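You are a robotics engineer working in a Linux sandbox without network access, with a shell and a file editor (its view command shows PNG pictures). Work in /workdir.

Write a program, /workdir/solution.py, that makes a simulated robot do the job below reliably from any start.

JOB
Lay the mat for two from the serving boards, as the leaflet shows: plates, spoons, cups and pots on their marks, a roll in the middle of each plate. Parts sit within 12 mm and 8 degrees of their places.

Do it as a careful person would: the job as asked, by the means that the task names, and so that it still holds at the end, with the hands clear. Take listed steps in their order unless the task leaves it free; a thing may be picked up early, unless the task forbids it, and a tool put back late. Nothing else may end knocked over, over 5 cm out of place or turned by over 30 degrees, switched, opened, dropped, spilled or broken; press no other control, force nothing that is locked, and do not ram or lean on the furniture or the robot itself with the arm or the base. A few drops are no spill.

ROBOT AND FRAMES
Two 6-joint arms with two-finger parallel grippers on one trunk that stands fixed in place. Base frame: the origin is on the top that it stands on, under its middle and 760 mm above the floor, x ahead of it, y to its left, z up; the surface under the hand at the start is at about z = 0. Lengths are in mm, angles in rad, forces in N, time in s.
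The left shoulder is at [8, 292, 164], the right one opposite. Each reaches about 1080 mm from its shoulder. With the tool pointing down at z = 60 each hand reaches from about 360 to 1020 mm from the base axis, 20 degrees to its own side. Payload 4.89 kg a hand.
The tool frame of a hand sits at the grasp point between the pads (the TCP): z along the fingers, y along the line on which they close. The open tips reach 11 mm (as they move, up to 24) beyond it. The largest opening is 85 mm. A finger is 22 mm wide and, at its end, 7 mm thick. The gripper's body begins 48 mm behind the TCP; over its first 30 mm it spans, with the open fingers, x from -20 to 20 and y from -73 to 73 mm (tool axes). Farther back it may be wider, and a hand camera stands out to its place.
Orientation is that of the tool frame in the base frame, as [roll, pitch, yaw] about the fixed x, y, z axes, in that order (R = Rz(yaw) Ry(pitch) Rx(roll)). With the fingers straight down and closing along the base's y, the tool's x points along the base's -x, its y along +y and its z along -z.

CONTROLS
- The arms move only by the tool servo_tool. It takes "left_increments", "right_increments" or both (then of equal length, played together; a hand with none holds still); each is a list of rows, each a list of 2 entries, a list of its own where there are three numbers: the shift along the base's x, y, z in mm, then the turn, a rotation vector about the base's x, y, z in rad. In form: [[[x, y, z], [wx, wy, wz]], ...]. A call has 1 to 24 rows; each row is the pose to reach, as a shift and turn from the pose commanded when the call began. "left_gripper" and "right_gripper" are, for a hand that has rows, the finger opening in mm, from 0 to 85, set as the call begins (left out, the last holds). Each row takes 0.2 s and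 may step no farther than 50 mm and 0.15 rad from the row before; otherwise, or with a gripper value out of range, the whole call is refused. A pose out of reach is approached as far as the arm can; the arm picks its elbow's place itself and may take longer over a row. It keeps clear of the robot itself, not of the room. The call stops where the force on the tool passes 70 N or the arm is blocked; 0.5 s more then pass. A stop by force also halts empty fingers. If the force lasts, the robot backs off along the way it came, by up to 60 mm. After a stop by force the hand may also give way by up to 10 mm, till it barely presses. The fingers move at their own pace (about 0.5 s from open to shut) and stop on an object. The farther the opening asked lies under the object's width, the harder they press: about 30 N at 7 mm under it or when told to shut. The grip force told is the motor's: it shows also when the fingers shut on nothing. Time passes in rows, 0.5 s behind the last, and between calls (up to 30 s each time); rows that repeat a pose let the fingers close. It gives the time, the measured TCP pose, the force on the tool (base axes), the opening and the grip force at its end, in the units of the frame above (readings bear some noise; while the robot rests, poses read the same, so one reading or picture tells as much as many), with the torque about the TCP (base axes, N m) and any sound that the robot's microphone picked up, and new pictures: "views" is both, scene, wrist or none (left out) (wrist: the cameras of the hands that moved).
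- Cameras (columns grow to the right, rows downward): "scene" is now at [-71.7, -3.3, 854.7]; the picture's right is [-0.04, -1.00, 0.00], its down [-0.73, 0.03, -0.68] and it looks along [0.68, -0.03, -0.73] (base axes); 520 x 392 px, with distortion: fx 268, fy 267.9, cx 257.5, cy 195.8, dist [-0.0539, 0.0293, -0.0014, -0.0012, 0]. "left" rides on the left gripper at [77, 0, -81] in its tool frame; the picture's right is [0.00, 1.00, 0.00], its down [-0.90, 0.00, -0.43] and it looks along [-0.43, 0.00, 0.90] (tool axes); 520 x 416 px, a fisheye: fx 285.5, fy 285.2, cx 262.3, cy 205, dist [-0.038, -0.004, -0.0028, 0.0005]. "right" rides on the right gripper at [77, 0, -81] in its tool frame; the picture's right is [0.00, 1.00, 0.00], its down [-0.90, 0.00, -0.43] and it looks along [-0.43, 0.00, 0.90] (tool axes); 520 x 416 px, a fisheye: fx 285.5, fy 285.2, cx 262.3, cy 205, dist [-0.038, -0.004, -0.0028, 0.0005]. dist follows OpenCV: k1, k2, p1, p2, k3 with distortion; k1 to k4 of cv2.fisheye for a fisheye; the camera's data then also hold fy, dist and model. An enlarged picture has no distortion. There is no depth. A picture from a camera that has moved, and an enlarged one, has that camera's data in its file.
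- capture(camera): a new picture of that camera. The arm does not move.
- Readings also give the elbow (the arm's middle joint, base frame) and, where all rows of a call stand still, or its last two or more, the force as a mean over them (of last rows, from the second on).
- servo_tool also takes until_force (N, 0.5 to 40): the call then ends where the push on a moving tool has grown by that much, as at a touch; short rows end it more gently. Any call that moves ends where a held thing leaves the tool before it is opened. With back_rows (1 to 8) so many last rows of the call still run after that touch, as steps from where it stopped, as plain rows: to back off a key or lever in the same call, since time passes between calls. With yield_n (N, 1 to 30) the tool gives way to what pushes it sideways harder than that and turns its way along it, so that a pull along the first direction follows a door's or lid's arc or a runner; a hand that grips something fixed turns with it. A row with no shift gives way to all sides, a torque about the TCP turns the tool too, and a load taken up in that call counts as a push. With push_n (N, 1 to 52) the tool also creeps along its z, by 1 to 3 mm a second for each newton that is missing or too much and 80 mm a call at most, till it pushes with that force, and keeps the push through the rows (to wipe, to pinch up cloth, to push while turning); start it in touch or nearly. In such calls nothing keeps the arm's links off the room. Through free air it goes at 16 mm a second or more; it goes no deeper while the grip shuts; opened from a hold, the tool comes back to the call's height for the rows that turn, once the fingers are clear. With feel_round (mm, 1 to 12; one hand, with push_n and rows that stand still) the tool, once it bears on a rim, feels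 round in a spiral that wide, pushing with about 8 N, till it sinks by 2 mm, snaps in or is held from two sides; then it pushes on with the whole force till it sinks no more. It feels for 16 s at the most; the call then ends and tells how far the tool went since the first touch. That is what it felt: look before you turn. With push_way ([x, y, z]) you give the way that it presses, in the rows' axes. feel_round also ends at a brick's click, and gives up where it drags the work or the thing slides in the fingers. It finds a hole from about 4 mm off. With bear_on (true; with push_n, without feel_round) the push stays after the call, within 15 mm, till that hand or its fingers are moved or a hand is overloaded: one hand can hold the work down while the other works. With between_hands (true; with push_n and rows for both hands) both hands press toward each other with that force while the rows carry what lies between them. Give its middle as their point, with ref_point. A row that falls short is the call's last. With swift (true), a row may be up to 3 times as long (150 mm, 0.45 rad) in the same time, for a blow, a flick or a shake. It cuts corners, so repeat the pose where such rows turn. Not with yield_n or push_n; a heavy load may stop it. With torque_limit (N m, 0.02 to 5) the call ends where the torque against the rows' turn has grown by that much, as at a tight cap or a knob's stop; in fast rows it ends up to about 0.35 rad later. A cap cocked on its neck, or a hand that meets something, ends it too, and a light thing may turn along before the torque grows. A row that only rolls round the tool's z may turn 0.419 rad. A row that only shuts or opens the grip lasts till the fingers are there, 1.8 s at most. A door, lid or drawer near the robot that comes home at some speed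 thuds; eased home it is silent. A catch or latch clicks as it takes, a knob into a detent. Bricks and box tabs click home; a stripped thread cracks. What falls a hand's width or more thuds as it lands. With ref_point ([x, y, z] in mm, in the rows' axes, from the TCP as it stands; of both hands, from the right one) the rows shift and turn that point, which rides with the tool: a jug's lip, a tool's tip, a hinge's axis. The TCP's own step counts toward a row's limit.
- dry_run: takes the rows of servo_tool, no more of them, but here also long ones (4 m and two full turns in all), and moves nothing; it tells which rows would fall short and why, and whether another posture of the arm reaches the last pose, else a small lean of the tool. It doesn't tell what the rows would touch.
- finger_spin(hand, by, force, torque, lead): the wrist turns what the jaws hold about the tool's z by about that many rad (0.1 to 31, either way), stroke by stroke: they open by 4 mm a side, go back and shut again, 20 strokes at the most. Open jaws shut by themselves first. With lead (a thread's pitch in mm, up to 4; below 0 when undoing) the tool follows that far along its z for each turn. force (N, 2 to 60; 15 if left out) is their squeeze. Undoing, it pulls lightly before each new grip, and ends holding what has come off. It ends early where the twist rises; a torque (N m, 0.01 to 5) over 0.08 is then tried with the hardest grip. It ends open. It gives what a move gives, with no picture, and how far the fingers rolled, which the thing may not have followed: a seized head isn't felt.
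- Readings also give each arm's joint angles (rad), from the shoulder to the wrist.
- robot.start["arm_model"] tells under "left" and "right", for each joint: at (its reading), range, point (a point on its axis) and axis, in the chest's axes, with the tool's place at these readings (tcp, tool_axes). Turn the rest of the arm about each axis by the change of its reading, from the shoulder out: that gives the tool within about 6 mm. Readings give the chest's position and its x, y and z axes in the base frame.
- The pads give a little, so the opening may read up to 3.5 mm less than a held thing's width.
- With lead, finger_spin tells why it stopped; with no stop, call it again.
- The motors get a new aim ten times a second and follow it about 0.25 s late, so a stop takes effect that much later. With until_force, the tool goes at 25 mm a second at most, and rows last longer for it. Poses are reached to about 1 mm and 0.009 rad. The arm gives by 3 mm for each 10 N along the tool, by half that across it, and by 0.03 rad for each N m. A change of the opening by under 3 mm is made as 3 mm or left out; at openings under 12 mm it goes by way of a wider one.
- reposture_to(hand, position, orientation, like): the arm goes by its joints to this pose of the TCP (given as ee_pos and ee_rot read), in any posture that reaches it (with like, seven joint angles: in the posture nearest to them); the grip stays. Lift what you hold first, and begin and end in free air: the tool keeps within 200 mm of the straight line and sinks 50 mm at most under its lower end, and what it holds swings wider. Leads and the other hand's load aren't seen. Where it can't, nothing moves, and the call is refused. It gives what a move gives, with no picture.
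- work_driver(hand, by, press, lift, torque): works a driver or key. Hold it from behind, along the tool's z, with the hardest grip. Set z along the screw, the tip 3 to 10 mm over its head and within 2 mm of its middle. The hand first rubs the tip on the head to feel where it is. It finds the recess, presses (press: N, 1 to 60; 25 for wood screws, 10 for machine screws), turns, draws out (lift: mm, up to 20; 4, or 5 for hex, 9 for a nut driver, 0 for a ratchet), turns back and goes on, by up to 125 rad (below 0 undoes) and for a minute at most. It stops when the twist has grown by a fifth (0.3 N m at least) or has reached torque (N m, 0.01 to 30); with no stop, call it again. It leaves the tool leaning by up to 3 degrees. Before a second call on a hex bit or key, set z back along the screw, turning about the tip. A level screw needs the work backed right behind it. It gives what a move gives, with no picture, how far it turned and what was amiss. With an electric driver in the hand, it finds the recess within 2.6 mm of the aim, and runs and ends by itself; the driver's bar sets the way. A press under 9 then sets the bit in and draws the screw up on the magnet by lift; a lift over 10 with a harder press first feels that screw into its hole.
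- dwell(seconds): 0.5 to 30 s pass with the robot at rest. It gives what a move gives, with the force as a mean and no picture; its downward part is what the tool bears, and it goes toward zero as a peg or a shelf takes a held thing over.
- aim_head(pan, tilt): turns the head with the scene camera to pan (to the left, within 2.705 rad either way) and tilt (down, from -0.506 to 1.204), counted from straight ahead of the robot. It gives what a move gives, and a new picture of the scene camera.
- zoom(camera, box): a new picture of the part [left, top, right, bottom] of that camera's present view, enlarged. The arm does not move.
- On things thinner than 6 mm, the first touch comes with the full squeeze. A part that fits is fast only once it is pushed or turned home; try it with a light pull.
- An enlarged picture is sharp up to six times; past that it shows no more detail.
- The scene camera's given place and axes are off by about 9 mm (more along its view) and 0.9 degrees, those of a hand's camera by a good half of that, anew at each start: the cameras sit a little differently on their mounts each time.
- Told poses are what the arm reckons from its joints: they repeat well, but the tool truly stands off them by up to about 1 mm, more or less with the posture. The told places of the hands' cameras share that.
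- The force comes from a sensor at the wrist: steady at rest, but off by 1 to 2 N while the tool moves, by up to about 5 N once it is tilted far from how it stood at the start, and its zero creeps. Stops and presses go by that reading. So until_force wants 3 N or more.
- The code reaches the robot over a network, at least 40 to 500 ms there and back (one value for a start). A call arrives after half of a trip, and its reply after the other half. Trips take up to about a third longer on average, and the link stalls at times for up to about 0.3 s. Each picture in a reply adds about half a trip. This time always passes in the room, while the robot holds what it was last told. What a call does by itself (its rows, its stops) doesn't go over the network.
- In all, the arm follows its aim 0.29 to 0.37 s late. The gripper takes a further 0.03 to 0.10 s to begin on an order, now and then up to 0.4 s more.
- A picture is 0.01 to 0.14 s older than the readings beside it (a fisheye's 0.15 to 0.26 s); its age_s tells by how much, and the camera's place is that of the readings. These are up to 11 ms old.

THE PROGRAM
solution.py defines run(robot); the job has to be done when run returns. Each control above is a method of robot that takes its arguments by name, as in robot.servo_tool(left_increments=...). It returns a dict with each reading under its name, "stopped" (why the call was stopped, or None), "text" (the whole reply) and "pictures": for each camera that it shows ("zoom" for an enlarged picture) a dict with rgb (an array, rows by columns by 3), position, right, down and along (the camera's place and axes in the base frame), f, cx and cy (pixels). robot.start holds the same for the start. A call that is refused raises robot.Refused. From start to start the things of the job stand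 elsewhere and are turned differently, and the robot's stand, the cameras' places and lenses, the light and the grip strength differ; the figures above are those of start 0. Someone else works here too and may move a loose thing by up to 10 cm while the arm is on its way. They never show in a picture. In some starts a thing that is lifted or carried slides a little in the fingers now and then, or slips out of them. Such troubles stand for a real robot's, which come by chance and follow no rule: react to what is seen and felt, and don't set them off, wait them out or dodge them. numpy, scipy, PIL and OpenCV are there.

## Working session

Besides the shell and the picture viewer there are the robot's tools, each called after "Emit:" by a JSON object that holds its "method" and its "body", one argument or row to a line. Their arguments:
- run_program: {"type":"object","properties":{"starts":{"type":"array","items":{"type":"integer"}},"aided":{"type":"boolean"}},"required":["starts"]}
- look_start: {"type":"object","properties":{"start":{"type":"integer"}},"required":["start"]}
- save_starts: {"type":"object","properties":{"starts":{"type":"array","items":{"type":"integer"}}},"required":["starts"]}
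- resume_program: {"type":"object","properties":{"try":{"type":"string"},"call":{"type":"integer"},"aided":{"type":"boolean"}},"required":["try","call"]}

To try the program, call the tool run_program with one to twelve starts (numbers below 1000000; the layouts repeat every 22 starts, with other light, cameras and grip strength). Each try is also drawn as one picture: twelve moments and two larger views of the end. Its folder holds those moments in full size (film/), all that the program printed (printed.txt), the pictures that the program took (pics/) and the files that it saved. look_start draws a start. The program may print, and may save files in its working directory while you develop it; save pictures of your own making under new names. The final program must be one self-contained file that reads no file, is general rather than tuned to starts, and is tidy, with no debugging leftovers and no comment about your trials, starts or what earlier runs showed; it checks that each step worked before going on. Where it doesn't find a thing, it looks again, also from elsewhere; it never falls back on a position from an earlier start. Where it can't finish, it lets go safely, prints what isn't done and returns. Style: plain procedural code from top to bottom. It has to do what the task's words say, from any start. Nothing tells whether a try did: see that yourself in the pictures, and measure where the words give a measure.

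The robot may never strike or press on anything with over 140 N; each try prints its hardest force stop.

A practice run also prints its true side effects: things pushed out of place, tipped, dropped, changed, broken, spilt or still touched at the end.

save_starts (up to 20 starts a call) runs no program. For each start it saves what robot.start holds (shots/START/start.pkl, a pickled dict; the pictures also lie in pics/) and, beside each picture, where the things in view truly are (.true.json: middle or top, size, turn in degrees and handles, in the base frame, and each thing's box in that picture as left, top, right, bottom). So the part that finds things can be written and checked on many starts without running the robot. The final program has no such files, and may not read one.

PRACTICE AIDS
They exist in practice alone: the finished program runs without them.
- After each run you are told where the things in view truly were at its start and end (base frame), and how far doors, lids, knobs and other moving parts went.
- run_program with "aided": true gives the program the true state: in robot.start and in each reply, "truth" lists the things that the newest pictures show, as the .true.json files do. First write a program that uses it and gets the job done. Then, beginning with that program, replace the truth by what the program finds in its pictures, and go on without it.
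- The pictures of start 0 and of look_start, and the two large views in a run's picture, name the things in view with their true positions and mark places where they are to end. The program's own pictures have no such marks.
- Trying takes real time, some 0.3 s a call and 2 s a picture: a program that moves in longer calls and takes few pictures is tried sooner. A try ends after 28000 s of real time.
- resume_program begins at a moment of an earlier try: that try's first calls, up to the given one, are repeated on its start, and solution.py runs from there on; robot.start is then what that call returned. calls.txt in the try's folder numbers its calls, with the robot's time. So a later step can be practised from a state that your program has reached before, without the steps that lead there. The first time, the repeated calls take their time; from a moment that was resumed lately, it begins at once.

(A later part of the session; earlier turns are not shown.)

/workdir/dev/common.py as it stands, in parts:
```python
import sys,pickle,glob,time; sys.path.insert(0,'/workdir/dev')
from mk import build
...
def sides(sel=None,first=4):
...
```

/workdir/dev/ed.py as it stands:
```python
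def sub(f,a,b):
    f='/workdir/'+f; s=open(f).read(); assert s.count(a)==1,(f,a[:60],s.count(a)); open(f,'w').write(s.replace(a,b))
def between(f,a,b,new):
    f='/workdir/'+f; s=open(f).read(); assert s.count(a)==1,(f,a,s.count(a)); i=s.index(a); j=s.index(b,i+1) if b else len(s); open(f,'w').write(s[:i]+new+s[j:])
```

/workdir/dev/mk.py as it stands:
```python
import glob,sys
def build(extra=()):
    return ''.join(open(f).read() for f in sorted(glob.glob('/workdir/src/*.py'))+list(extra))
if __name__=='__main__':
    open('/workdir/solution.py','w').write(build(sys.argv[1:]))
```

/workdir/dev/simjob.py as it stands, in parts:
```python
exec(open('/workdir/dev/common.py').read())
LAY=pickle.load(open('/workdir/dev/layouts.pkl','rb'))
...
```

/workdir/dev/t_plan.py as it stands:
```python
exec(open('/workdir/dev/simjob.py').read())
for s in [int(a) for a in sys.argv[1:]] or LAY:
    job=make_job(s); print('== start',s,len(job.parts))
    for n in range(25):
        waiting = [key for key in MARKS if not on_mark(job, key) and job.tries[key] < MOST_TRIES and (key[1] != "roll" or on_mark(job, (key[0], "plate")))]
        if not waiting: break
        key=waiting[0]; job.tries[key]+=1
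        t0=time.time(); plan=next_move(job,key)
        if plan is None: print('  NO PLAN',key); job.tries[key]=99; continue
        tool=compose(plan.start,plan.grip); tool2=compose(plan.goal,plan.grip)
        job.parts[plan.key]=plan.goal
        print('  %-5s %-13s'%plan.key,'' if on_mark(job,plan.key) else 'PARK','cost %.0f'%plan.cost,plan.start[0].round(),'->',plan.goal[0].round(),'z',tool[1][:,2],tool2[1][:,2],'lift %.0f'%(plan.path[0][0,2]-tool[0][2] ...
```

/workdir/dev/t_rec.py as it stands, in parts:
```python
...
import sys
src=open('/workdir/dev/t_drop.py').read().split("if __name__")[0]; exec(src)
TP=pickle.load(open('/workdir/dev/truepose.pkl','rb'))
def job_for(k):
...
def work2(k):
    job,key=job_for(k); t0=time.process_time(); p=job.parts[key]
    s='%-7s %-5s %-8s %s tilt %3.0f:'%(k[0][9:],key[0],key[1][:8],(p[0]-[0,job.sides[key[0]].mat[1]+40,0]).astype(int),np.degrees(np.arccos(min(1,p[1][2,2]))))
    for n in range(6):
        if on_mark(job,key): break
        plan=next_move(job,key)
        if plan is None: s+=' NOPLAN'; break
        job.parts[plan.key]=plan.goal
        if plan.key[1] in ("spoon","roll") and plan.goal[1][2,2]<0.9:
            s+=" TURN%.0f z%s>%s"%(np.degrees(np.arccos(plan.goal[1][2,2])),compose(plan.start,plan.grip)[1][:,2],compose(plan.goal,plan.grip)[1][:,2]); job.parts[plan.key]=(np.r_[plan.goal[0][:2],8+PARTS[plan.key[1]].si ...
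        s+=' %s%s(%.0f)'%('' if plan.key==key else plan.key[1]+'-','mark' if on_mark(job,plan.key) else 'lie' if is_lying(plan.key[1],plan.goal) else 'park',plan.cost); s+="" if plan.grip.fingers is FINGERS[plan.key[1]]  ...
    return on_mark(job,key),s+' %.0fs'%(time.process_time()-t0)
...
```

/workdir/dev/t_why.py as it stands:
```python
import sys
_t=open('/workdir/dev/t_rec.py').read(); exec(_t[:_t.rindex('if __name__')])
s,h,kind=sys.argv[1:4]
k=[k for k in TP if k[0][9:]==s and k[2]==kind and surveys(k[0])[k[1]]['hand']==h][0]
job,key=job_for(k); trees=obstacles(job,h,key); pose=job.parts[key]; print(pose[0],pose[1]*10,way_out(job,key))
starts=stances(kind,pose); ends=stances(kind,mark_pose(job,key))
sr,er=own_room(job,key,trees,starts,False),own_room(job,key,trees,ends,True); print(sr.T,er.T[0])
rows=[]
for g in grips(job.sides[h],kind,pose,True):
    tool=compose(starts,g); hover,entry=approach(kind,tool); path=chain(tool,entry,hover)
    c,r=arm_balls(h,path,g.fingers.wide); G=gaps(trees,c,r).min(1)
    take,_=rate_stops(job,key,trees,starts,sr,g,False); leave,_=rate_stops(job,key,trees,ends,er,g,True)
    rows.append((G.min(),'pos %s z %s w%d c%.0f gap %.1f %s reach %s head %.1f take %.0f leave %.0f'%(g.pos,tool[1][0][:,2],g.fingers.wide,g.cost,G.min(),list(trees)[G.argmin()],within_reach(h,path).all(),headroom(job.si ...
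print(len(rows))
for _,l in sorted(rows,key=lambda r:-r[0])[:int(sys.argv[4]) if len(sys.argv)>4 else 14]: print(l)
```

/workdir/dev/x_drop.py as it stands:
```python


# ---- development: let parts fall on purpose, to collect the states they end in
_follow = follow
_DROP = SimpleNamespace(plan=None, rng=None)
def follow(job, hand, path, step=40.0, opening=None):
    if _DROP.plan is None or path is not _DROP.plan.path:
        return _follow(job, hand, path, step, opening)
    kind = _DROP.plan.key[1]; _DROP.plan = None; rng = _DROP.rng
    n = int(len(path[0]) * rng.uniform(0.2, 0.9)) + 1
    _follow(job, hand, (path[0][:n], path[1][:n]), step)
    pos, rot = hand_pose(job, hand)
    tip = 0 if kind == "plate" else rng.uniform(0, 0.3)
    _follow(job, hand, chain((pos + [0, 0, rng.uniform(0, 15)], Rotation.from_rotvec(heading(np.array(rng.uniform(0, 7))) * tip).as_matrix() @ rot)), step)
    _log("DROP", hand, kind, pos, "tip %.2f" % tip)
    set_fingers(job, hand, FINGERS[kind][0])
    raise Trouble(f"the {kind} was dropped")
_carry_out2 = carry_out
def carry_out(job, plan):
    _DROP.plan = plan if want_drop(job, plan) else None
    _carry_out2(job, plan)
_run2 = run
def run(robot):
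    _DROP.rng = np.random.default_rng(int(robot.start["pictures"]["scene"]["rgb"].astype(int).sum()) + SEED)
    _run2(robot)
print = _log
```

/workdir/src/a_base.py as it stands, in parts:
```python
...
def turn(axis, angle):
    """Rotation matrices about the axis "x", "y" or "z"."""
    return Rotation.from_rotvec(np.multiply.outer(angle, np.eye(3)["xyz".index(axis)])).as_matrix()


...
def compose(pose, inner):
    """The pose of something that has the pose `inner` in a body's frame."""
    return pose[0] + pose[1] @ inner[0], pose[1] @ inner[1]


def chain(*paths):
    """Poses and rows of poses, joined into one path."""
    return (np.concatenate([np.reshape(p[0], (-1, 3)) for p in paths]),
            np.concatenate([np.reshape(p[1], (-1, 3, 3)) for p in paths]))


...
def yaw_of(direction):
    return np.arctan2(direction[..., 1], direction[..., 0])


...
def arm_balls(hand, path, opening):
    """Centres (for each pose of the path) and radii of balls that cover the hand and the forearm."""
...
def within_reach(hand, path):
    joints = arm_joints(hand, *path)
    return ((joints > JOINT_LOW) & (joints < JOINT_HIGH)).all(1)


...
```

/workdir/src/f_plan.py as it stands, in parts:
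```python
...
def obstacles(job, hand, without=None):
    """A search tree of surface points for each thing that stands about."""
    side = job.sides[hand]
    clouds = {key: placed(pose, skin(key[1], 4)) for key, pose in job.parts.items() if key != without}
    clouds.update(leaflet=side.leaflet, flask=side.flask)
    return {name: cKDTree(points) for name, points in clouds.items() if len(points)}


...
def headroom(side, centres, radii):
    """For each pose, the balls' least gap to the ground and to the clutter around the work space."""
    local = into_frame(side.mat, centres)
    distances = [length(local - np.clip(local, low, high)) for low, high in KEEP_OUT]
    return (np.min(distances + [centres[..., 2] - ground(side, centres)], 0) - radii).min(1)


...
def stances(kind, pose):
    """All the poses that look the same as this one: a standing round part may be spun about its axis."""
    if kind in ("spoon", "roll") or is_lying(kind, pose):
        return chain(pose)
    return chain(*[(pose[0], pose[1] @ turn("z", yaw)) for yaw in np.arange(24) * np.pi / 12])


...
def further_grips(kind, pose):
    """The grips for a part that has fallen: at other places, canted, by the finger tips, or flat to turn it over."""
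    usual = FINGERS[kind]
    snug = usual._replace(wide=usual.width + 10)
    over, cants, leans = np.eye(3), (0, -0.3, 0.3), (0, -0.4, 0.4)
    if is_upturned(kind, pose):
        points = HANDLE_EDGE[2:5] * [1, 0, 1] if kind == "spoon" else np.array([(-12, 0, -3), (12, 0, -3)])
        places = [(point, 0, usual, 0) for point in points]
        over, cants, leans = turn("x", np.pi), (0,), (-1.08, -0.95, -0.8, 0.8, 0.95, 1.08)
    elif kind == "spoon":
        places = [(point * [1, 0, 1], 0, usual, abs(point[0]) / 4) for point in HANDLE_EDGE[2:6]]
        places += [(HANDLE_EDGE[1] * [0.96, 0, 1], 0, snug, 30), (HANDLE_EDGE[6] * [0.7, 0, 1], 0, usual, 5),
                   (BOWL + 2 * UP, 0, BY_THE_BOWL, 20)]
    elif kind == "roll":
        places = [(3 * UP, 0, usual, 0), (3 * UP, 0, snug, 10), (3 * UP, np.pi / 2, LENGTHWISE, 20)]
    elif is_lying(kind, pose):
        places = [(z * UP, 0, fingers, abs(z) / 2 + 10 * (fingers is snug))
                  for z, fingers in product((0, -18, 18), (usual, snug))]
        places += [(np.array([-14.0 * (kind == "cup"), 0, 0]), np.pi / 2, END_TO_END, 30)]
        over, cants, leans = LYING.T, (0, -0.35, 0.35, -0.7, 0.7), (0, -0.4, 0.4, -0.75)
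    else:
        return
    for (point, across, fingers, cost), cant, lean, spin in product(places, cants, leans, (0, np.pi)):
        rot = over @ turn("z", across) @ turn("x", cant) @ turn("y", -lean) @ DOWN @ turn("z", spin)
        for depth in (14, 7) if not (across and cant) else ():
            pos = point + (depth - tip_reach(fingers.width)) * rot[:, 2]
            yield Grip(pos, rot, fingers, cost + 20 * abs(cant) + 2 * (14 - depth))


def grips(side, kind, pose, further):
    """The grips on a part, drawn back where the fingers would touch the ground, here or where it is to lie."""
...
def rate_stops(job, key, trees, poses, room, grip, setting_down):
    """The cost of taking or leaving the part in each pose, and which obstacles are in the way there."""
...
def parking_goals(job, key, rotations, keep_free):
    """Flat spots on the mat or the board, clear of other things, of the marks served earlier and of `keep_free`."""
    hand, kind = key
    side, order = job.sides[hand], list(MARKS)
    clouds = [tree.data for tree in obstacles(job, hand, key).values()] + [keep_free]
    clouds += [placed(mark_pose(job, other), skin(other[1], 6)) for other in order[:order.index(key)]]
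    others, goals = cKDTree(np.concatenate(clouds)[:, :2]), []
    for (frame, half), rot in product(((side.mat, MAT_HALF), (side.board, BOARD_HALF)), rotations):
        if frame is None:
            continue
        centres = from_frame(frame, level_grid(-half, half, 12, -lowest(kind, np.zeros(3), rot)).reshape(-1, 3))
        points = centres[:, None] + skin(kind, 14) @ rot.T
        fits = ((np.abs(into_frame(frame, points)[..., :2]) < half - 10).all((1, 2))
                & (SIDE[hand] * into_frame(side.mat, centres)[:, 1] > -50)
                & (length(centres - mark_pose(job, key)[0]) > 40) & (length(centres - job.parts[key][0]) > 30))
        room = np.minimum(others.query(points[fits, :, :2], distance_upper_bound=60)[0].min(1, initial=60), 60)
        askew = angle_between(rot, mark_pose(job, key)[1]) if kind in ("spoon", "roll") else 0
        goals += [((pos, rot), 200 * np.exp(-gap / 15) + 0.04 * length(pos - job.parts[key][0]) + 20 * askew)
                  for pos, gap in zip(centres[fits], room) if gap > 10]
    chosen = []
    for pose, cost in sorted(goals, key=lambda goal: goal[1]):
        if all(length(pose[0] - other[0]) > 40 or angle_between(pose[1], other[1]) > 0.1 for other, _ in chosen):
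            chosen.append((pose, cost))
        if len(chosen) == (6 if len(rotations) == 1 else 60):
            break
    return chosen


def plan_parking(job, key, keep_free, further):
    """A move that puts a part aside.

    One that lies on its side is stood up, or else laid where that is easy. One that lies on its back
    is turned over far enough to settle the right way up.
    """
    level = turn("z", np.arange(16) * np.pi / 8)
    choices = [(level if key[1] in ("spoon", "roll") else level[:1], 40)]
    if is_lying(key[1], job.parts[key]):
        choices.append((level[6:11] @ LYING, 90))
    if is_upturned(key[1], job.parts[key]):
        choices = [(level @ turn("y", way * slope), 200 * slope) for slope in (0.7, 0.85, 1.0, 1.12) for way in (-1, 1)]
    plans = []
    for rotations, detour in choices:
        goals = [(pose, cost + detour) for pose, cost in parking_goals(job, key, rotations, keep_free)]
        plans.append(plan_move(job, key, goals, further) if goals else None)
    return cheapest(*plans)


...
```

```bash
cd /workdir && for a in "11 left spoon 8" "13 right spoon 8" "12 right roll 6"; do OMP_NUM_THREADS=1 python dev/t_why.py $a; done
cat > /tmp/w.py <<'E'
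import sys
_t=open('/workdir/dev/t_rec.py').read(); exec(_t[:_t.rindex('if __name__')])
k=[k for k in TP if k[0][9:]=='11' and k[2]=='spoon' and TP[k][1][2,2]<0][0]
job,key=job_for(k); h=key[0]
level = turn("z", np.arange(16) * np.pi / 8); trees=obstacles(job,h,key); starts=stances('spoon',job.parts[key])
for slope in (-0.85,0.85,1.12,-1.12):
    goals=parking_goals(job,key,level@turn('y',slope),np.zeros((0,3))); ends=chain(*[g for g,_ in goals]); print(slope,len(goals),sorted(set(np.degrees(yaw_of(ends[1][:,:,0])).astype(int).tolist())))
    for g in grips(job.sides[h],'spoon',job.parts[key],True):
        take,_=rate_stops(job,key,trees,starts,45,g,False)
        if np.isfinite(take[0]):
            tool=compose(ends,g); c,r=arm_balls(h,tool,17)
            print('  ',g.pos,'%.0f'%take[0],'toolz %.2f'%tool[1][0,2,2],within_reach(h,tool).sum(),(headroom(job.sides[h],c,r)>0).sum(),np.min(rate_stops(job,key,trees,ends,45,g,True)[0]).round())
E
OMP_NUM_THREADS=1 python /tmp/w.py | head -70
```

```text
[713.8 157.2  16.1] [[ -9.7  -2.2   0.8]
 [ -2.2   9.7  -0.4]
 [ -0.7  -0.6 -10. ]] [0. 0. 0.]
[[45. 45. 45. 45. 45. 45. 45. 45. 45.]] [ inf 15.5  inf  inf 40.3  inf  inf  inf 45. ]
25
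pos [-56.3  -0.  -13.3] z [ 0.8  0.1 -0.6] w22 c0 gap 16.7 leaflet reach True head 2.3 take 7 leave inf
pos [-55.3  -0.  -14.3] z [ 0.8  0.1 -0.6] w22 c14 gap 16.3 leaflet reach True head 3.2 take 7 leave inf
pos [-54.3  -0.  -15.3] z [ 0.8  0.1 -0.6] w22 c0 gap 15.9 leaflet reach True head 4.1 take 7 leave inf
pos [-54.3  -0.  -15.3] z [ 0.8  0.1 -0.6] w22 c14 gap 15.9 leaflet reach True head 4.1 take 7 leave inf
pos [-31.3  -0.  -15.2] z [ 0.8  0.1 -0.6] w22 c14 gap 9.2 leaflet reach True head -2.1 take inf leave inf
pos [-29.3  -0.  -17.2] z [ 0.8  0.1 -0.6] w22 c14 gap 8.8 leaflet reach True head -2.9 take inf leave inf
pos [-54.7  -0.  -11.5] z [ 0.8  0.2 -0.5] w22 c0 gap 6.9 leaflet reach True head -39.9 take inf leave inf
pos [-53.6  -0.  -12.3] z [ 0.8  0.2 -0.5] w22 c14 gap 6.7 leaflet reach True head -39.2 take inf leave inf
[772.7 -78.8  15.2] [[ -9.9   0.8   0.8]
 [  0.8  10.   -0.1]
 [ -0.8  -0.  -10. ]] [ 0. -0.  0.]
[[45. 45. 45. 45. 45. 45. 45. 45. 45. 45.]] [18.1 20.1  inf  inf  inf  inf  inf  inf  inf 45. ]
41
pos [-83.6  -0.  -10.3] z [-0.8  0.1 -0.5] w22 c14 gap 16.0 ('right', 'plate') reach False head 7.3 take inf leave inf
pos [-82.4  -0.  -12.3] z [-0.8  0.1 -0.6] w22 c14 gap 15.7 ('right', 'plate') reach False head 7.6 take inf leave inf
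pos [-82.4  -0.  -12.3] z [-0.8  0.1 -0.6] w22 c14 gap 15.7 ('right', 'plate') reach False head 7.6 take inf leave inf
pos [-80.7  -0.  -14.3] z [-0.7  0.1 -0.8] w22 c14 gap 15.2 ('right', 'plate') reach False head 8.0 take inf leave inf
pos [-80.7  -0.  -14.3] z [-0.7  0.1 -0.8] w22 c14 gap 15.2 ('right', 'plate') reach False head 8.0 take inf leave inf
pos [-77.6  -0.   -8.9] z [-0.8  0.1 -0.6] w22 c0 gap 13.1 ('right', 'plate') reach False head 3.8 take inf leave inf
pos [-77.4  -0.   -7. ] z [-0.8  0.1 -0.5] w22 c0 gap 12.9 ('right', 'plate') reach False head 3.5 take inf leave inf
pos [-76.7  -0.   -8.2] z [-0.8  0.1 -0.6] w22 c0 gap 12.7 ('right', 'plate') reach False head 3.1 take inf leave inf
[ 798.7 -197.5   24.6] [[ -9.5  -3.2  -0.5]
 [ -3.2   9.5  -0.3]
 [  0.6  -0.2 -10. ]] [ 0. -0.  0.]
[[45. 45. 45. 45. 45. 45. 45. 45. 45. 45.]] [45. 45. inf inf inf inf inf inf inf 45.]
36
pos [  2.3  -0.  -12.4] z [-0.7 -0.3 -0.7] w72 c14 gap 12.7 ('right', 'plate') reach False head 15.4 take inf leave inf
pos [  2.3  -0.  -12.4] z [-0.7 -0.3 -0.7] w72 c14 gap 11.4 ('right', 'plate') reach False head 14.9 take inf leave inf
pos [ 7.3 -0.  -7.5] z [-0.7 -0.3 -0.7] w72 c0 gap 8.5 ('right', 'plate') reach False head 10.8 take inf leave inf
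pos [  1.   -0.  -10.8] z [-0.8 -0.3 -0.5] w72 c14 gap 5.3 ('right', 'plate') reach False head 14.6 take inf leave inf
pos [ 7.3 -0.  -7.5] z [-0.7 -0.3 -0.7] w72 c0 gap 5.1 ('right', 'plate') reach False head 10.3 take inf leave inf
pos [-21.7  -0.  -12.4] z [-0.7 -0.3 -0.7] w72 c14 gap 4.1 ('right', 'plate') reach False head 13.5 take inf leave inf
-0.85 60 [-157, -135, 135, 157, 180]
   [-56.3  -0.  -13.3] 7 toolz -0.08 0 0 inf
   [-55.3  -0.  -14.3] 7 toolz -0.08 0 0 inf
   [-54.3  -0.  -15.3] 7 toolz -0.08 0 0 inf
   [-54.3  -0.  -15.3] 7 toolz -0.08 0 0 inf
0.85 60 [-157, -135, 135, 157, 180]
   [-56.3  -0.  -13.3] 7 toolz 1.00 0 0 inf
   [-55.3  -0.  -14.3] 7 toolz 1.00 0 0 inf
   [-54.3  -0.  -15.3] 7 toolz 1.00 0 0 inf
   [-54.3  -0.  -15.3] 7 toolz 1.00 0 0 inf
1.12 60 [-157, -135, 135, 157, 180]
   [-56.3  -0.  -13.3] 7 toolz 0.95 0 0 inf
   [-55.3  -0.  -14.3] 7 toolz 0.95 0 0 inf
   [-54.3  -0.  -15.3] 7 toolz 0.95 0 0 inf
   [-54.3  -0.  -15.3] 7 toolz 0.95 0 0 inf
-1.12 60 [-157, -135, 135, 157, 180]
   [-56.3  -0.  -13.3] 7 toolz -0.34 11 0 inf
   [-55.3  -0.  -14.3] 7 toolz -0.34 11 0 inf
   [-54.3  -0.  -15.3] 7 toolz -0.34 11 0 inf
   [-54.3  -0.  -15.3] 7 toolz -0.34 11 0 inf
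```

```bash
cd /workdir && python - <<'E'
exec(open('dev/ed.py').read())
sub('src/f_plan.py','(0,), (-1.08, -0.95, -0.8, 0.8, 0.95, 1.08)','(0,), (-1.08, -0.95, -0.8, 0, 0.8, 0.95, 1.08)')
sub('src/f_plan.py','''        choices = [(level @ turn("y", way * slope), 200 * slope) for slope in (0.7, 0.85, 1.0, 1.12) for way in (-1, 1)]
''','''        choices = [(level[::2] @ turn("y", slope), 200 * abs(slope)) for slope in (0.75, 0.88, 1.0, 1.12, -1.0, -1.12)]
        choices.append((level[4::8] @ turn("x", np.pi), 400))
''')
sub('src/f_plan.py','''if kind in ("spoon", "roll") else 0
        goals''','''if kind in ("spoon", "roll") and rot[2, 2] > 0.99 else 0
        goals''')
sub('dev/t_rec.py','plan.goal[1][2,2]<0.9:','0<plan.goal[1][2,2]<0.9:')
E
time U=1 OMP_NUM_THREADS=1 timeout 560 python dev/t_rec.py "spoon,roll"
```

```text
    12      right roll     [ 798 -196   24] tilt 177: park(452)[w72 c0] TURN57 z[ 0.   0.9 -0.5]>[ 0.   0.9 -0.5] park(233) mark(55) 22s
    13      left  roll     [879 213  20] tilt 175: TURN57 z[ 0.  -0.9 -0.5]>[ 0.9  0.  -0.5] park(253)[w72 c0] mark(54) 10s
    14      right roll     [ 811 -289   31] tilt 137: TURN57 z[-0.3  0.1 -0.9]>[ 0.9 -0.  -0.5] park(267)[w72 c14] mark(47) 11s
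    9       right roll     [ 746 -238   24] tilt 178: park(452)[w72 c0] TURN57 z[ 0.   0.9 -0.5]>[ 0.   0.9 -0.5] park(233) mark(37) 22s
    11      left  spoon    [713 256  16] tilt 175: park(457)[w22 c14] TURN64 z[ 0.   0.9 -0.5]>[-0.  -0.8 -0.6] park(282) mark(55) 9s
    13      right spoon    [772 -79  15] tilt 175: park(485)[w22 c14] TURN43 z[ 0.   0.9 -0.5]>[ 0.   1.  -0.3] park(204) mark(65) 10s
0 bad of 6
real	0m43.407s
user	1m22.978s
sys	0m1.436s
```

```bash
cd /workdir && cat dev/common.py | head -20; (OMP_NUM_THREADS=1 timeout 550 python dev/t_plan.py > /tmp/new.txt 2>&1 &) ; mkdir -p /tmp/old && sed 's#/workdir/src/#/workdir/dev/src_050pre/#' dev/mk.py > /tmp/old/mk.py && sed "s#'/workdir/dev')#'/tmp/old')#" dev/common.py > /tmp/old/common.py && sed 's#/workdir/dev/common.py#/tmp/old/common.py#' dev/simjob.py > /tmp/old/simjob.py && sed 's#/workdir/dev/simjob.py#/tmp/old/simjob.py#' dev/t_plan.py > /tmp/old/t_plan.py && OMP_NUM_THREADS=1 timeout 550 python /tmp/old/t_plan.py > /tmp/old.txt 2>&1; sleep 20; wc -l /tmp/old.txt /tmp/new.txt; diff <(sed 's/ [0-9.]*s$//; s/PARK cost [0-9]*/PARK/' /tmp/old.txt) <(sed 's/ [0-9.]*s$//; s/PARK cost [0-9]*/PARK/' /tmp/new.txt) | head -40
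```

```text
import sys,pickle,glob,time; sys.path.insert(0,'/workdir/dev')
from mk import build
exec(compile(build(),'sol','exec'))
np.set_printoptions(precision=2,suppress=True,linewidth=200)
CAL=pickle.load(open('/workdir/dev/cal.pkl','rb'))
KIND={'dinner plate':'plate','table spoon':'spoon','steel cup':'cup','salt pot':'salt pot','toothpick pot':'toothpick pot','bread roll':'roll'}
def sides(sel=None,first=4):
    for r in sorted(glob.glob('/workdir/runs/01[34]_*')):
        if sel and not any(r.endswith('start%d'%s) for s in sel): continue
        pics,tr=pickle.load(open(r+'/data.pkl','rb'))
        for h,ps in (('right',pics[:10]),('left',pics[10:])):
            m,c,tab,red=CAL[r,h]
            eye=SimpleNamespace(correction=c,white=(red-[0.70,0.08]).astype(np.float32),leaflet=leaflet_skin(m))
            vs=[]
            for p in ps[first:]:
                v=make_view(p,p['tcp'],85,eye); v.rgb=p['rgb']; vs.append(v)
            T=[dict(t,kind=KIND[t['name']]) for t in tr if t['name'] in KIND and (t['centre'][1]-m[1])*SIDE[h]>0 and t['centre'][0]>500]
            yield r.split('start')[1],h,m,vs,T,tr
  251 /tmp/old.txt
  251 /tmp/new.txt
  502 total
90c90
<   left  cup           PARK [582. 225.  25.] -> [630. 340.  35.] z [ 0.   -0.5  -0.87] [-0.35 -0.35 -0.87] lift 35
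---
>   left  cup           PARK [582. 225.  25.] -> [630. 340.  35.] z [ 0.   -0.39 -0.92] [-0.28 -0.28 -0.92] lift 35
```

```bash
cd /workdir && cat > dev/x_all.py <<'E'
SEED = 1
_DONE = set()
def want_drop(job, plan):
    if plan.key[1] == "plate" or plan.key in _DONE:
        return False
    _DONE.add(plan.key)
    return True
E
python dev/mk.py dev/log.py dev/x_drop.py dev/x_all.py && python -c "import ast;ast.parse(open('solution.py').read())"
```

```text
(no output)
```

Emit:
{"method": "run_program", "body": {
  "starts": [6],
  "aided": true
}}

```text
start 6: the program ran to its end; ended at 2383 s after 1125 calls; force stops 0; side effects: none; picture: runs/050_start6/film.png
truly, at the start (base frame, mm): dinner plate middle [675.0, -543.0, 22.0], turned 90.0 degrees; table spoon middle [705.0, -385.0, 16.0], turned 180.0 degrees; steel cup middle [877.0, -349.0, 43.0], turned -83.0 degrees; bread roll middle [855.0, -480.0, 28.0], turned 180.0 degrees; salt pot middle [892.0, -584.0, 45.0], turned 75.0 degrees; dinner plate middle [690.0, 463.0, 22.0], turned 90.0 degrees; table spoon middle [618.0, 274.0, 13.0], turned 14.0 degrees; steel cup middle [847.0, 272.0, 43.0], turned 77.0 degrees; bread roll middle [889.0, 369.0, 28.0], turned -140.0 degrees; toothpick pot middle [876.0, 555.0, 45.0], turned 65.0 degrees; table laying leaflet middle [535.0, -40.0, 143.0], turned 90.0 degrees; left serving board middle [725.0, -510.0, 4.0], turned 90.0 degrees; printed table mat middle [760.0, -40.0, 2.0], turned 90.0 degrees; bag of rolls middle [253.0, 80.0, 30.0]; bag of snacks middle [296.0, -96.0, 32.0]; pot holder middle [292.0, 287.0, 9.0]
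truly, at the end (base frame, mm): dinner plate middle [785.0, -226.0, 18.0], turned 91.0 degrees; table spoon middle [799.0, -76.0, 12.0], turned -180.0 degrees; steel cup middle [653.0, -77.0, 40.0], turned 39.0 degrees; bread roll middle [784.0, -224.0, 27.0], turned 90.0 degrees; salt pot middle [641.0, -315.0, 41.0], turned -8.0 degrees; dinner plate middle [788.0, 82.0, 18.0], turned 136.0 degrees; table spoon middle [798.0, 225.0, 12.0], turned 180.0 degrees; steel cup middle [652.0, 224.0, 40.0], turned -146.0 degrees; bread roll middle [772.0, 100.0, 26.0], turned 86.0 degrees; toothpick pot middle [641.0, 0.0, 41.0], turned 92.0 degrees; left serving board middle [725.0, -510.0, 4.0], turned 90.0 degrees; right serving board middle [740.0, 430.0, 4.0], turned 90.0 degrees; red cloth middle [408.0, -651.0, 13.0], its own corners [[357.0, -520.0, 3.0], [330.0, -669.0, 6.0], [351.0, -742.0, 23.0], [466.0, -549.0, 21.0]], 51% lying open
```

```bash
cd /workdir && grep -E "MOVE|DROP|TROUBLE|looking|MISSING|laid|not done|stopped" runs/050_start6/log.txt | cut -c1-210; tail -14 runs/050_start6/log.txt | cut -c1-200
```

```text
[38] MOVE ('right', 'cup') cost 138 [ 876.6 -347.4   44.2] -> [ 830.6 -609.3   42. ] tool [ 876.5 -345.2   60. ] [ 0.  -1.4 -9.9] [ 830.6 -609.3   58. ] [  0.   0. -10.] lift 100
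[47] DROP right cup [ 838.4 -565.6  159.7] tip 0.14
[56] TROUBLE the cup was dropped
[56] the cup was dropped; looking again
[84] MOVE ('right', 'cup') cost 172 [ 673.4 -583.3   36.3] -> [658.4 -24.9  38. ] tool [ 669.3 -580.1   48.7] [ 3.1 -2.4 -9.2] [664.7 -35.7  43.3] [-4.6  8.  -3.9] lift 72
[94]     servo r 13 uf 3.5 pos [664.6 -35.7  48. ] F [-1.  -0.1 -3.7] w 50.7 ff 29.9 | stopped in row 13 (right hand): the force on the tool changed by as mu []
[110] MOVE ('right', 'plate') cost 54 [ 674.5 -541.5   21.5] -> [ 785.7 -221.1   17.5] tool [ 702.7 -646.8   39.3] [-2.   7.4 -6.4] [ 813.8 -326.4   35.3] [-2.   7.4 -6.4] lift 160
[138] MOVE ('left', 'plate') cost 106 [689.4 463.9  21.5] -> [786.   78.6  17.5] tool [743.8 558.3  39.3] [-3.8 -6.6 -6.4] [757.8 183.9  35.3] [ 2.  -7.4 -6.4] lift 200
[164] MOVE ('right', 'spoon') cost 38 [ 705.1 -384.3   14.3] -> [798.9 -75.4  12.5] tool [ 705.1 -384.3   35.2] [  0.   0. -10.] [798.9 -75.4  33.4] [  0.   0. -10.] lift 70
[173] DROP right spoon [ 765.3 -185.6  105. ] tip 0.14
[182] TROUBLE the spoon was dropped
[182] the spoon was dropped; looking again
[210] MOVE ('right', 'spoon') cost 52 [ 772.  -210.4   23.6] -> [798.9 -75.4  12.5] tool [ 773.6 -212.2   41.2] [-0.9  1.  -9.9] [798.9 -75.4  30.3] [  0.   0. -10.] lift 70
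[220]     servo r 15 uf 3.5 pos [799.1 -75.8  28.3] F [-0.8  1.4  2.1] w 8.4 ff 40.6 | stopped in row 15 (right hand): the force on the tool changed by as mu []
[237] MOVE ('left', 'spoon') cost 113 [616.4 274.6  12.4] -> [799.  224.8  12.5] tool [622.4 276.2  36.3] [-2.9 -0.7 -9.6] [792.8 224.8  36.4] [ 3.   0.  -9.6] lift 100
[247] DROP left spoon [738.6 245.1 136.8] tip 0.07
[256] TROUBLE the spoon was dropped
[256] the spoon was dropped; looking again
[284] MOVE ('left', 'spoon') cost 100 [745.6 235.7  24.4] -> [799.  224.8  12.5] tool [741.4 242.5  43.1] [ 2.4 -3.7 -9. ] [794.1 224.8  32.3] [ 3.   0.  -9.6] lift 100
[293]     servo l 20 uf 3.5 pos [794.5 224.8  30.6] F [ 0.5 -0.1  0.7] w 8.4 ff 40.7 | stopped in row 20 (left hand): the force on the tool changed by as muc []
[309] MOVE ('right', 'cup') cost 25 [654.5 -20.   36.7] -> [651.7 -75.3  40. ] tool [654.5 -20.   52.7] [-2.5 -0.1 -9.7] [651.7 -75.3  56. ] [-2.5  0.  -9.7] lift 48
[319]     servo r 9 uf 3.5 pos [652.4 -75.4  52.9] F [-0.2  0.   0.7] w 54.9 ff 37.1 | stopped in row 9 (right hand): the force on the tool changed by as muc []
[336] MOVE ('left', 'cup') cost 26 [846.9 271.7  44.8] -> [651.8 224.6  40. ] tool [846.7 269.   60.5] [ 0.1  1.7 -9.9] [651.8 224.6  56. ] [  0.   0. -10.] lift 70
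[345] DROP left cup [749.2 246.7 130.7] tip 0.26
[354] TROUBLE the cup was dropped
[354] the cup was dropped; looking again
[382] MOVE ('left', 'cup') cost 35 [712.9 292.4  30.9] -> [651.8 224.6  40. ] tool [710.6 298.1  31.1] [ 2.7 -6.5 -7.1] [651.8 224.8  46.2] [-1.8 -6.8 -7.1] lift 54
[392]     servo l 9 uf 3.5 pos [652.5 225.   48.4] F [-2.1 -1.1 -0.9] w 54.9 ff 35.5 | stopped in row 9 (left hand): the force on the tool changed by as much []
[408] MOVE ('left', 'toothpick pot') cost 52 [876.  555.7  43.5] -> [641.8   0.2  41. ] tool [876.  555.7  59.5] [-2.1  1.3 -9.7] [641.8   0.2  57. ] [-1.2  2.1 -9.7] lift 100
[417] DROP left toothpick pot [741.2 235.5 160.3] tip 0.06
[426] TROUBLE the toothpick pot was dropped
[426] the toothpick pot was dropped; looking again
[454] MOVE ('left', 'cup') cost 82 [649.4 221.6  39.2] -> [618.5 448.6  42. ] tool [649.4 221.6  55.2] [  0.   0. -10.] [618.5 448.6  58. ] [  0.   0. -10.] lift 73
[464]     servo l 13 uf 3.5 pos [618.3 448.3  59.6] F [ 0.3 -0.5  0.2] w 55.2 ff 38.2 | stopped in row 13 (left hand): the force on the tool changed by as muc []
[480] MOVE ('left', 'toothpick pot') cost 181 [709.5 249.6  21.4] -> [714.5 340.6  26. ] tool [707.5 248.2  35. ] [-2.1 -1.5 -9.7] [712.8 338.9  39.6] [-1.8 -1.8 -9.7] lift 50
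[484] TROUBLE the toothpick pot is not where it was seen
[484] the toothpick pot is not where it was seen; looking again
[512] MOVE ('left', 'toothpick pot') cost 178 [709.2 250.   22.5] -> [714.5 340.6  26. ] tool [707.1 248.4  35. ] [-2.1 -1.6 -9.7] [712.6 338.7  38.5] [-1.8 -1.8 -9.7] lift 49
[521]     servo l 9 uf 3.5 pos [713.2 339.   39.9] F [-1.3  0.6  0.4] w 35.6 ff 39.4 | stopped in row 9 (left hand): the force on the tool changed by as much []
[537] MOVE ('left', 'spoon') cost 59 [799.6 240.2  11.5] -> [799.  224.8  12.5] tool [799.6 240.2  31.2] [  0.   0. -10.] [799.  224.8  32.2] [  0.   0. -10.] lift 71
[546]     servo l 13 uf 3.5 pos [798.8 224.7  31.6] F [ 0.  -0.4  0.8] w 8.4 ff 40.7 | stopped in row 13 (left hand): the force on the tool changed by as muc []
[562] MOVE ('left', 'cup') cost 26 [620.8 451.8  43.6] -> [651.8 224.6  40. ] tool [620.8 451.8  59.6] [  0.   0. -10.] [651.8 224.6  56. ] [  0.   0. -10.] lift 70
[571]     servo l 14 uf 3.5 pos [652.3 224.7  55.2] F [-0.2 -0.4  0.9] w 54.9 ff 35.0 | stopped in row 14 (left hand): the force on the tool changed by as muc []
[587] MOVE ('left', 'toothpick pot') cost 119 [713.8 341.9  26.2] -> [738.5 364.6  26. ] tool [706.7 334.9  35. ] [ 3.   3.  -9.1] [731.4 357.4  34.7] [ 3.   3.  -9.1] lift 25
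[596]     servo l 6 uf 3.5 pos [731.  358.   35.2] F [ 0.6 -0.3  1.7] w 35.6 ff 40.0 | stopped in row 6 (left hand): the force on the tool changed by as much []
[612] MOVE ('left', 'toothpick pot') cost 73 [736.7 366.6  26.2] -> [641.8   0.2  41. ] tool [728.6 358.2  34.3] [ 4.   4.1 -8.2] [648.8   4.2  52.7] [-7.1 -4.1 -5.7] lift 115
[621]     servo l 18 uf 3.5 pos [648.7   3.8  51.7] F [-2.7 -0.6 -0.8] w 35.6 ff 39.7 | stopped in row 18 (left hand): the force on the tool changed by as muc []
[638] MOVE ('right', 'salt pot') cost 37 [ 891.5 -583.8   45.6] -> [ 641.5 -316.2   41. ] tool [ 891.5 -583.8   61.6] [ 1.9  1.6 -9.7] [ 641.5 -316.2   57. ] [ 1.2  2.1 -9.7] lift 100
[647] DROP right salt pot [ 743.2 -425.2  161.6] tip 0.14
[656] TROUBLE the salt pot was dropped
[656] the salt pot was dropped; looking again
[684] MOVE ('right', 'salt pot') cost 33 [ 672.8 -406.7   26.9] -> [ 641.5 -316.2   41. ] tool [ 660.9 -403.9   33.1] [ 6.9 -1.6 -7.1] [ 639.9 -322.3   53.2] [ 1.8  6.8 -7.1] lift 39
[694]     servo r 5 uf 3.5 pos [ 640.  -322.3   54.1] F [-2.9  2.   1. ] w 35.6 ff 40.7 | stopped in row 5 (right hand): the force on the tool changed by as muc []
[710] MOVE ('right', 'roll') cost 47 [ 854.3 -479.7   29.4] -> [ 785.2 -223.3   26.5] tool [ 854.3 -479.7   36.4] [  0.   0. -10.] [ 785.2 -223.3   33.5] [  0.   0. -10.] lift 70
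[716]     servo r 4 uf None pos [ 854.7 -480.3   36.2] F [-2.8  0.7  0.3] w 48.7 ff 1.3 | stopped in row 4 (right hand): the held thing left the tool; the comma []
[721] DROP right roll [ 834.6 -404.4  106.2] tip 0.09
[730] TROUBLE the roll was dropped
[730] the roll was dropped; looking again
[758] MOVE ('right', 'roll') cost 41 [ 805.1 -407.7   27.8] -> [ 785.1 -223.2   26.5] tool [ 805.1 -407.7   34.8] [  0.   0. -10.] [ 785.1 -223.2   33.5] [  0.   0. -10.] lift 70
[765]     servo r 4 uf None pos [ 804.4 -408.    34.9] F [-2.4 -0.5  1.8] w 48.4 ff 2.0 | stopped in row 4 (right hand): the held thing left the tool; the comma []
[786] MOVE ('left', 'roll') cost 49 [889.4 369.6  27.3] -> [787.   81.   26.5] tool [889.4 369.6  34.3] [  0.   0. -10.] [787.   81.   33.5] [  0.   0. -10.] lift 70
[796] DROP left roll [858.  281.5 104.6] tip 0.09
[805] TROUBLE the roll was dropped
[805] the roll was dropped; looking again
[833] MOVE ('left', 'roll') cost 287 [877.9 237.4  27.4] -> [870.5 328.6  45.6] tool [878.  237.3  36.7] [ 6.3 -6.2 -4.7] [862.1 328.6  41.4] [ 8.1 -0.  -5.9] lift 43
[839]     servo l 4 uf None pos [878.5 236.9  36.2] F [ 0.8 -1.8 -1.5] w 48.7 ff 0.9 | stopped in row 4 (left hand): the held thing left the tool; the comman []
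[858] TROUBLE the roll slipped out
[858] the roll slipped out; looking again
[886] MOVE ('left', 'roll') cost 290 [888.8 222.8  30.7] -> [870.5 328.6  45.6] tool [884.  245.3  41.6] [ 1.7 -8.  -5.8] [850.7 328.6  61.5] [ 8.8 -0.  -4.8] lift 60
[907] TROUBLE the roll slipped out
[907] the roll slipped out; looking again
[935] MOVE ('left', 'roll') cost 288 [888.4 227.1  30.9] -> [870.5 328.6  45.6] tool [883.4 249.5  41.8] [ 1.7 -7.9 -5.8] [850.7 328.6  61.5] [ 8.8 -0.  -4.8] lift 40
[956] TROUBLE the roll slipped out
[956] the roll slipped out; looking again
[984] MOVE ('left', 'roll') cost 54 [888.3 228.1  30.8] -> [786.9  81.   26.5] tool [888.3 228.1  37.8] [  0.   0. -10.] [786.9  81.   33.5] [  0.   0. -10.] lift 70
[990]     servo l 4 uf None pos [888.2 227.8  38. ] F [-0.2  0.7 -0.9] w 48.4 ff 1.3 | stopped in row 4 (left hand): the held thing left the tool; the comman []
[995]     servo l 13 uf 3.5 pos [786.9  80.5  37.7] F [ 0.3 -0.2 -0.9] w 48.4 ff 1.1 | stopped in row 13 (left hand): the force on the tool changed by as muc []
[1011] MOVE ('left', 'roll') cost 307 [783.   77.6  26.2] -> [870.5 352.6  45.6] tool [784.8 100.5  37. ] [-0.6 -8.1 -5.8] [850.7 352.6  61.5] [ 8.8 -0.  -4.8] lift 64
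[1019]     servo l 7 uf None pos [784.6 100.3  76.8] F [-1.5 -0.7 -3.3] w 47.9 ff 0.1 | stopped in row 4 (left hand): the held thing left the tool; the comman []
[1033] TROUBLE the left hand was held up on its way (stopped in row 4 (left hand): the held thing left the tool; the commanded pose is now the measured one)
[1033] the left hand was held up on its way (stopped in row 4 (left hand): the held thing left the tool; the commanded pose is now the measured one); looking again
[1061] MOVE ('left', 'roll') cost 301 [783.1  81.9  27.2] -> [870.5 352.6  45.6] tool [784.7 104.9  38. ] [-0.6 -8.1 -5.8] [850.7 352.6  61.5] [ 8.8 -0.  -4.8] lift 63
[1083] TROUBLE the roll slipped out
[1083] the roll slipped out; looking again
[1125] not done: roll (left)
[1111]   locate left 6.9s clock 2355.1 board [740.5 430.6   8.    0. ] flask 1980
[1111]      plate         [787.8  83.3  17.5] yaw -75.0 tilt 0 sc 0.50 ON err [-0.2  1.3 -0.5] yaw 0.0 tilt 0
[1111]      spoon         [799.  225.6  11. ] yaw 179.6 tilt 0 sc 0.44 ON err [ 1.   0.6 -1. ] yaw -0.4 tilt 0
[1111]      cup           [651.3 225.1  37.4] yaw -11.4 tilt 0 sc 0.25 ON err [-0.7  1.1 -2.6] yaw 0.0 tilt 0
[1111]      toothpick pot [640.   -3.2  43.9] yaw -7.8 tilt 6 sc 0.39 ON err [-1.  -3.2  2.9] yaw 0.0 tilt 0
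[1111]      roll          [770.7 100.7  29.7] yaw 84.0 tilt 180 sc 0.27    err [-1.3  0.7  3.7] yaw -2.0 tilt 162
[1125]   print [760.4 -39.    4.   -1.1] [] 0.40
[1125]   locate right 1.1s clock 2382.7 board [ 724.6 -507.3    8.     0. ] flask 0
[1125]      plate         [ 784.8 -225.3   17.5] yaw 104.9 tilt 0 sc 0.56 ON err [-0.2  0.7 -0.5] yaw 0.0 tilt 0
[1125]      spoon         [800.1 -74.7  10.1] yaw 179.8 tilt 0 sc 0.51 ON err [ 1.1  1.3 -1.9] yaw -0.2 tilt 0
[1125]      cup           [651.6 -74.8  36.2] yaw -176.0 tilt 0 sc 0.34 ON err [-1.4  2.2 -3.8] yaw 0.0 tilt 0
[1125]      salt pot      [ 640.4 -314.    39.8] yaw 61.6 tilt 0 sc 0.38 ON err [-0.6  1.  -1.2] yaw 0.0 tilt 0
[1125]      roll          [ 783.6 -224.2   27. ] yaw 89.0 tilt 0 sc 0.59 ON err [-0.4 -0.2 -0. ] yaw -1.0 tilt 0
[1125] not done: roll (left)
```

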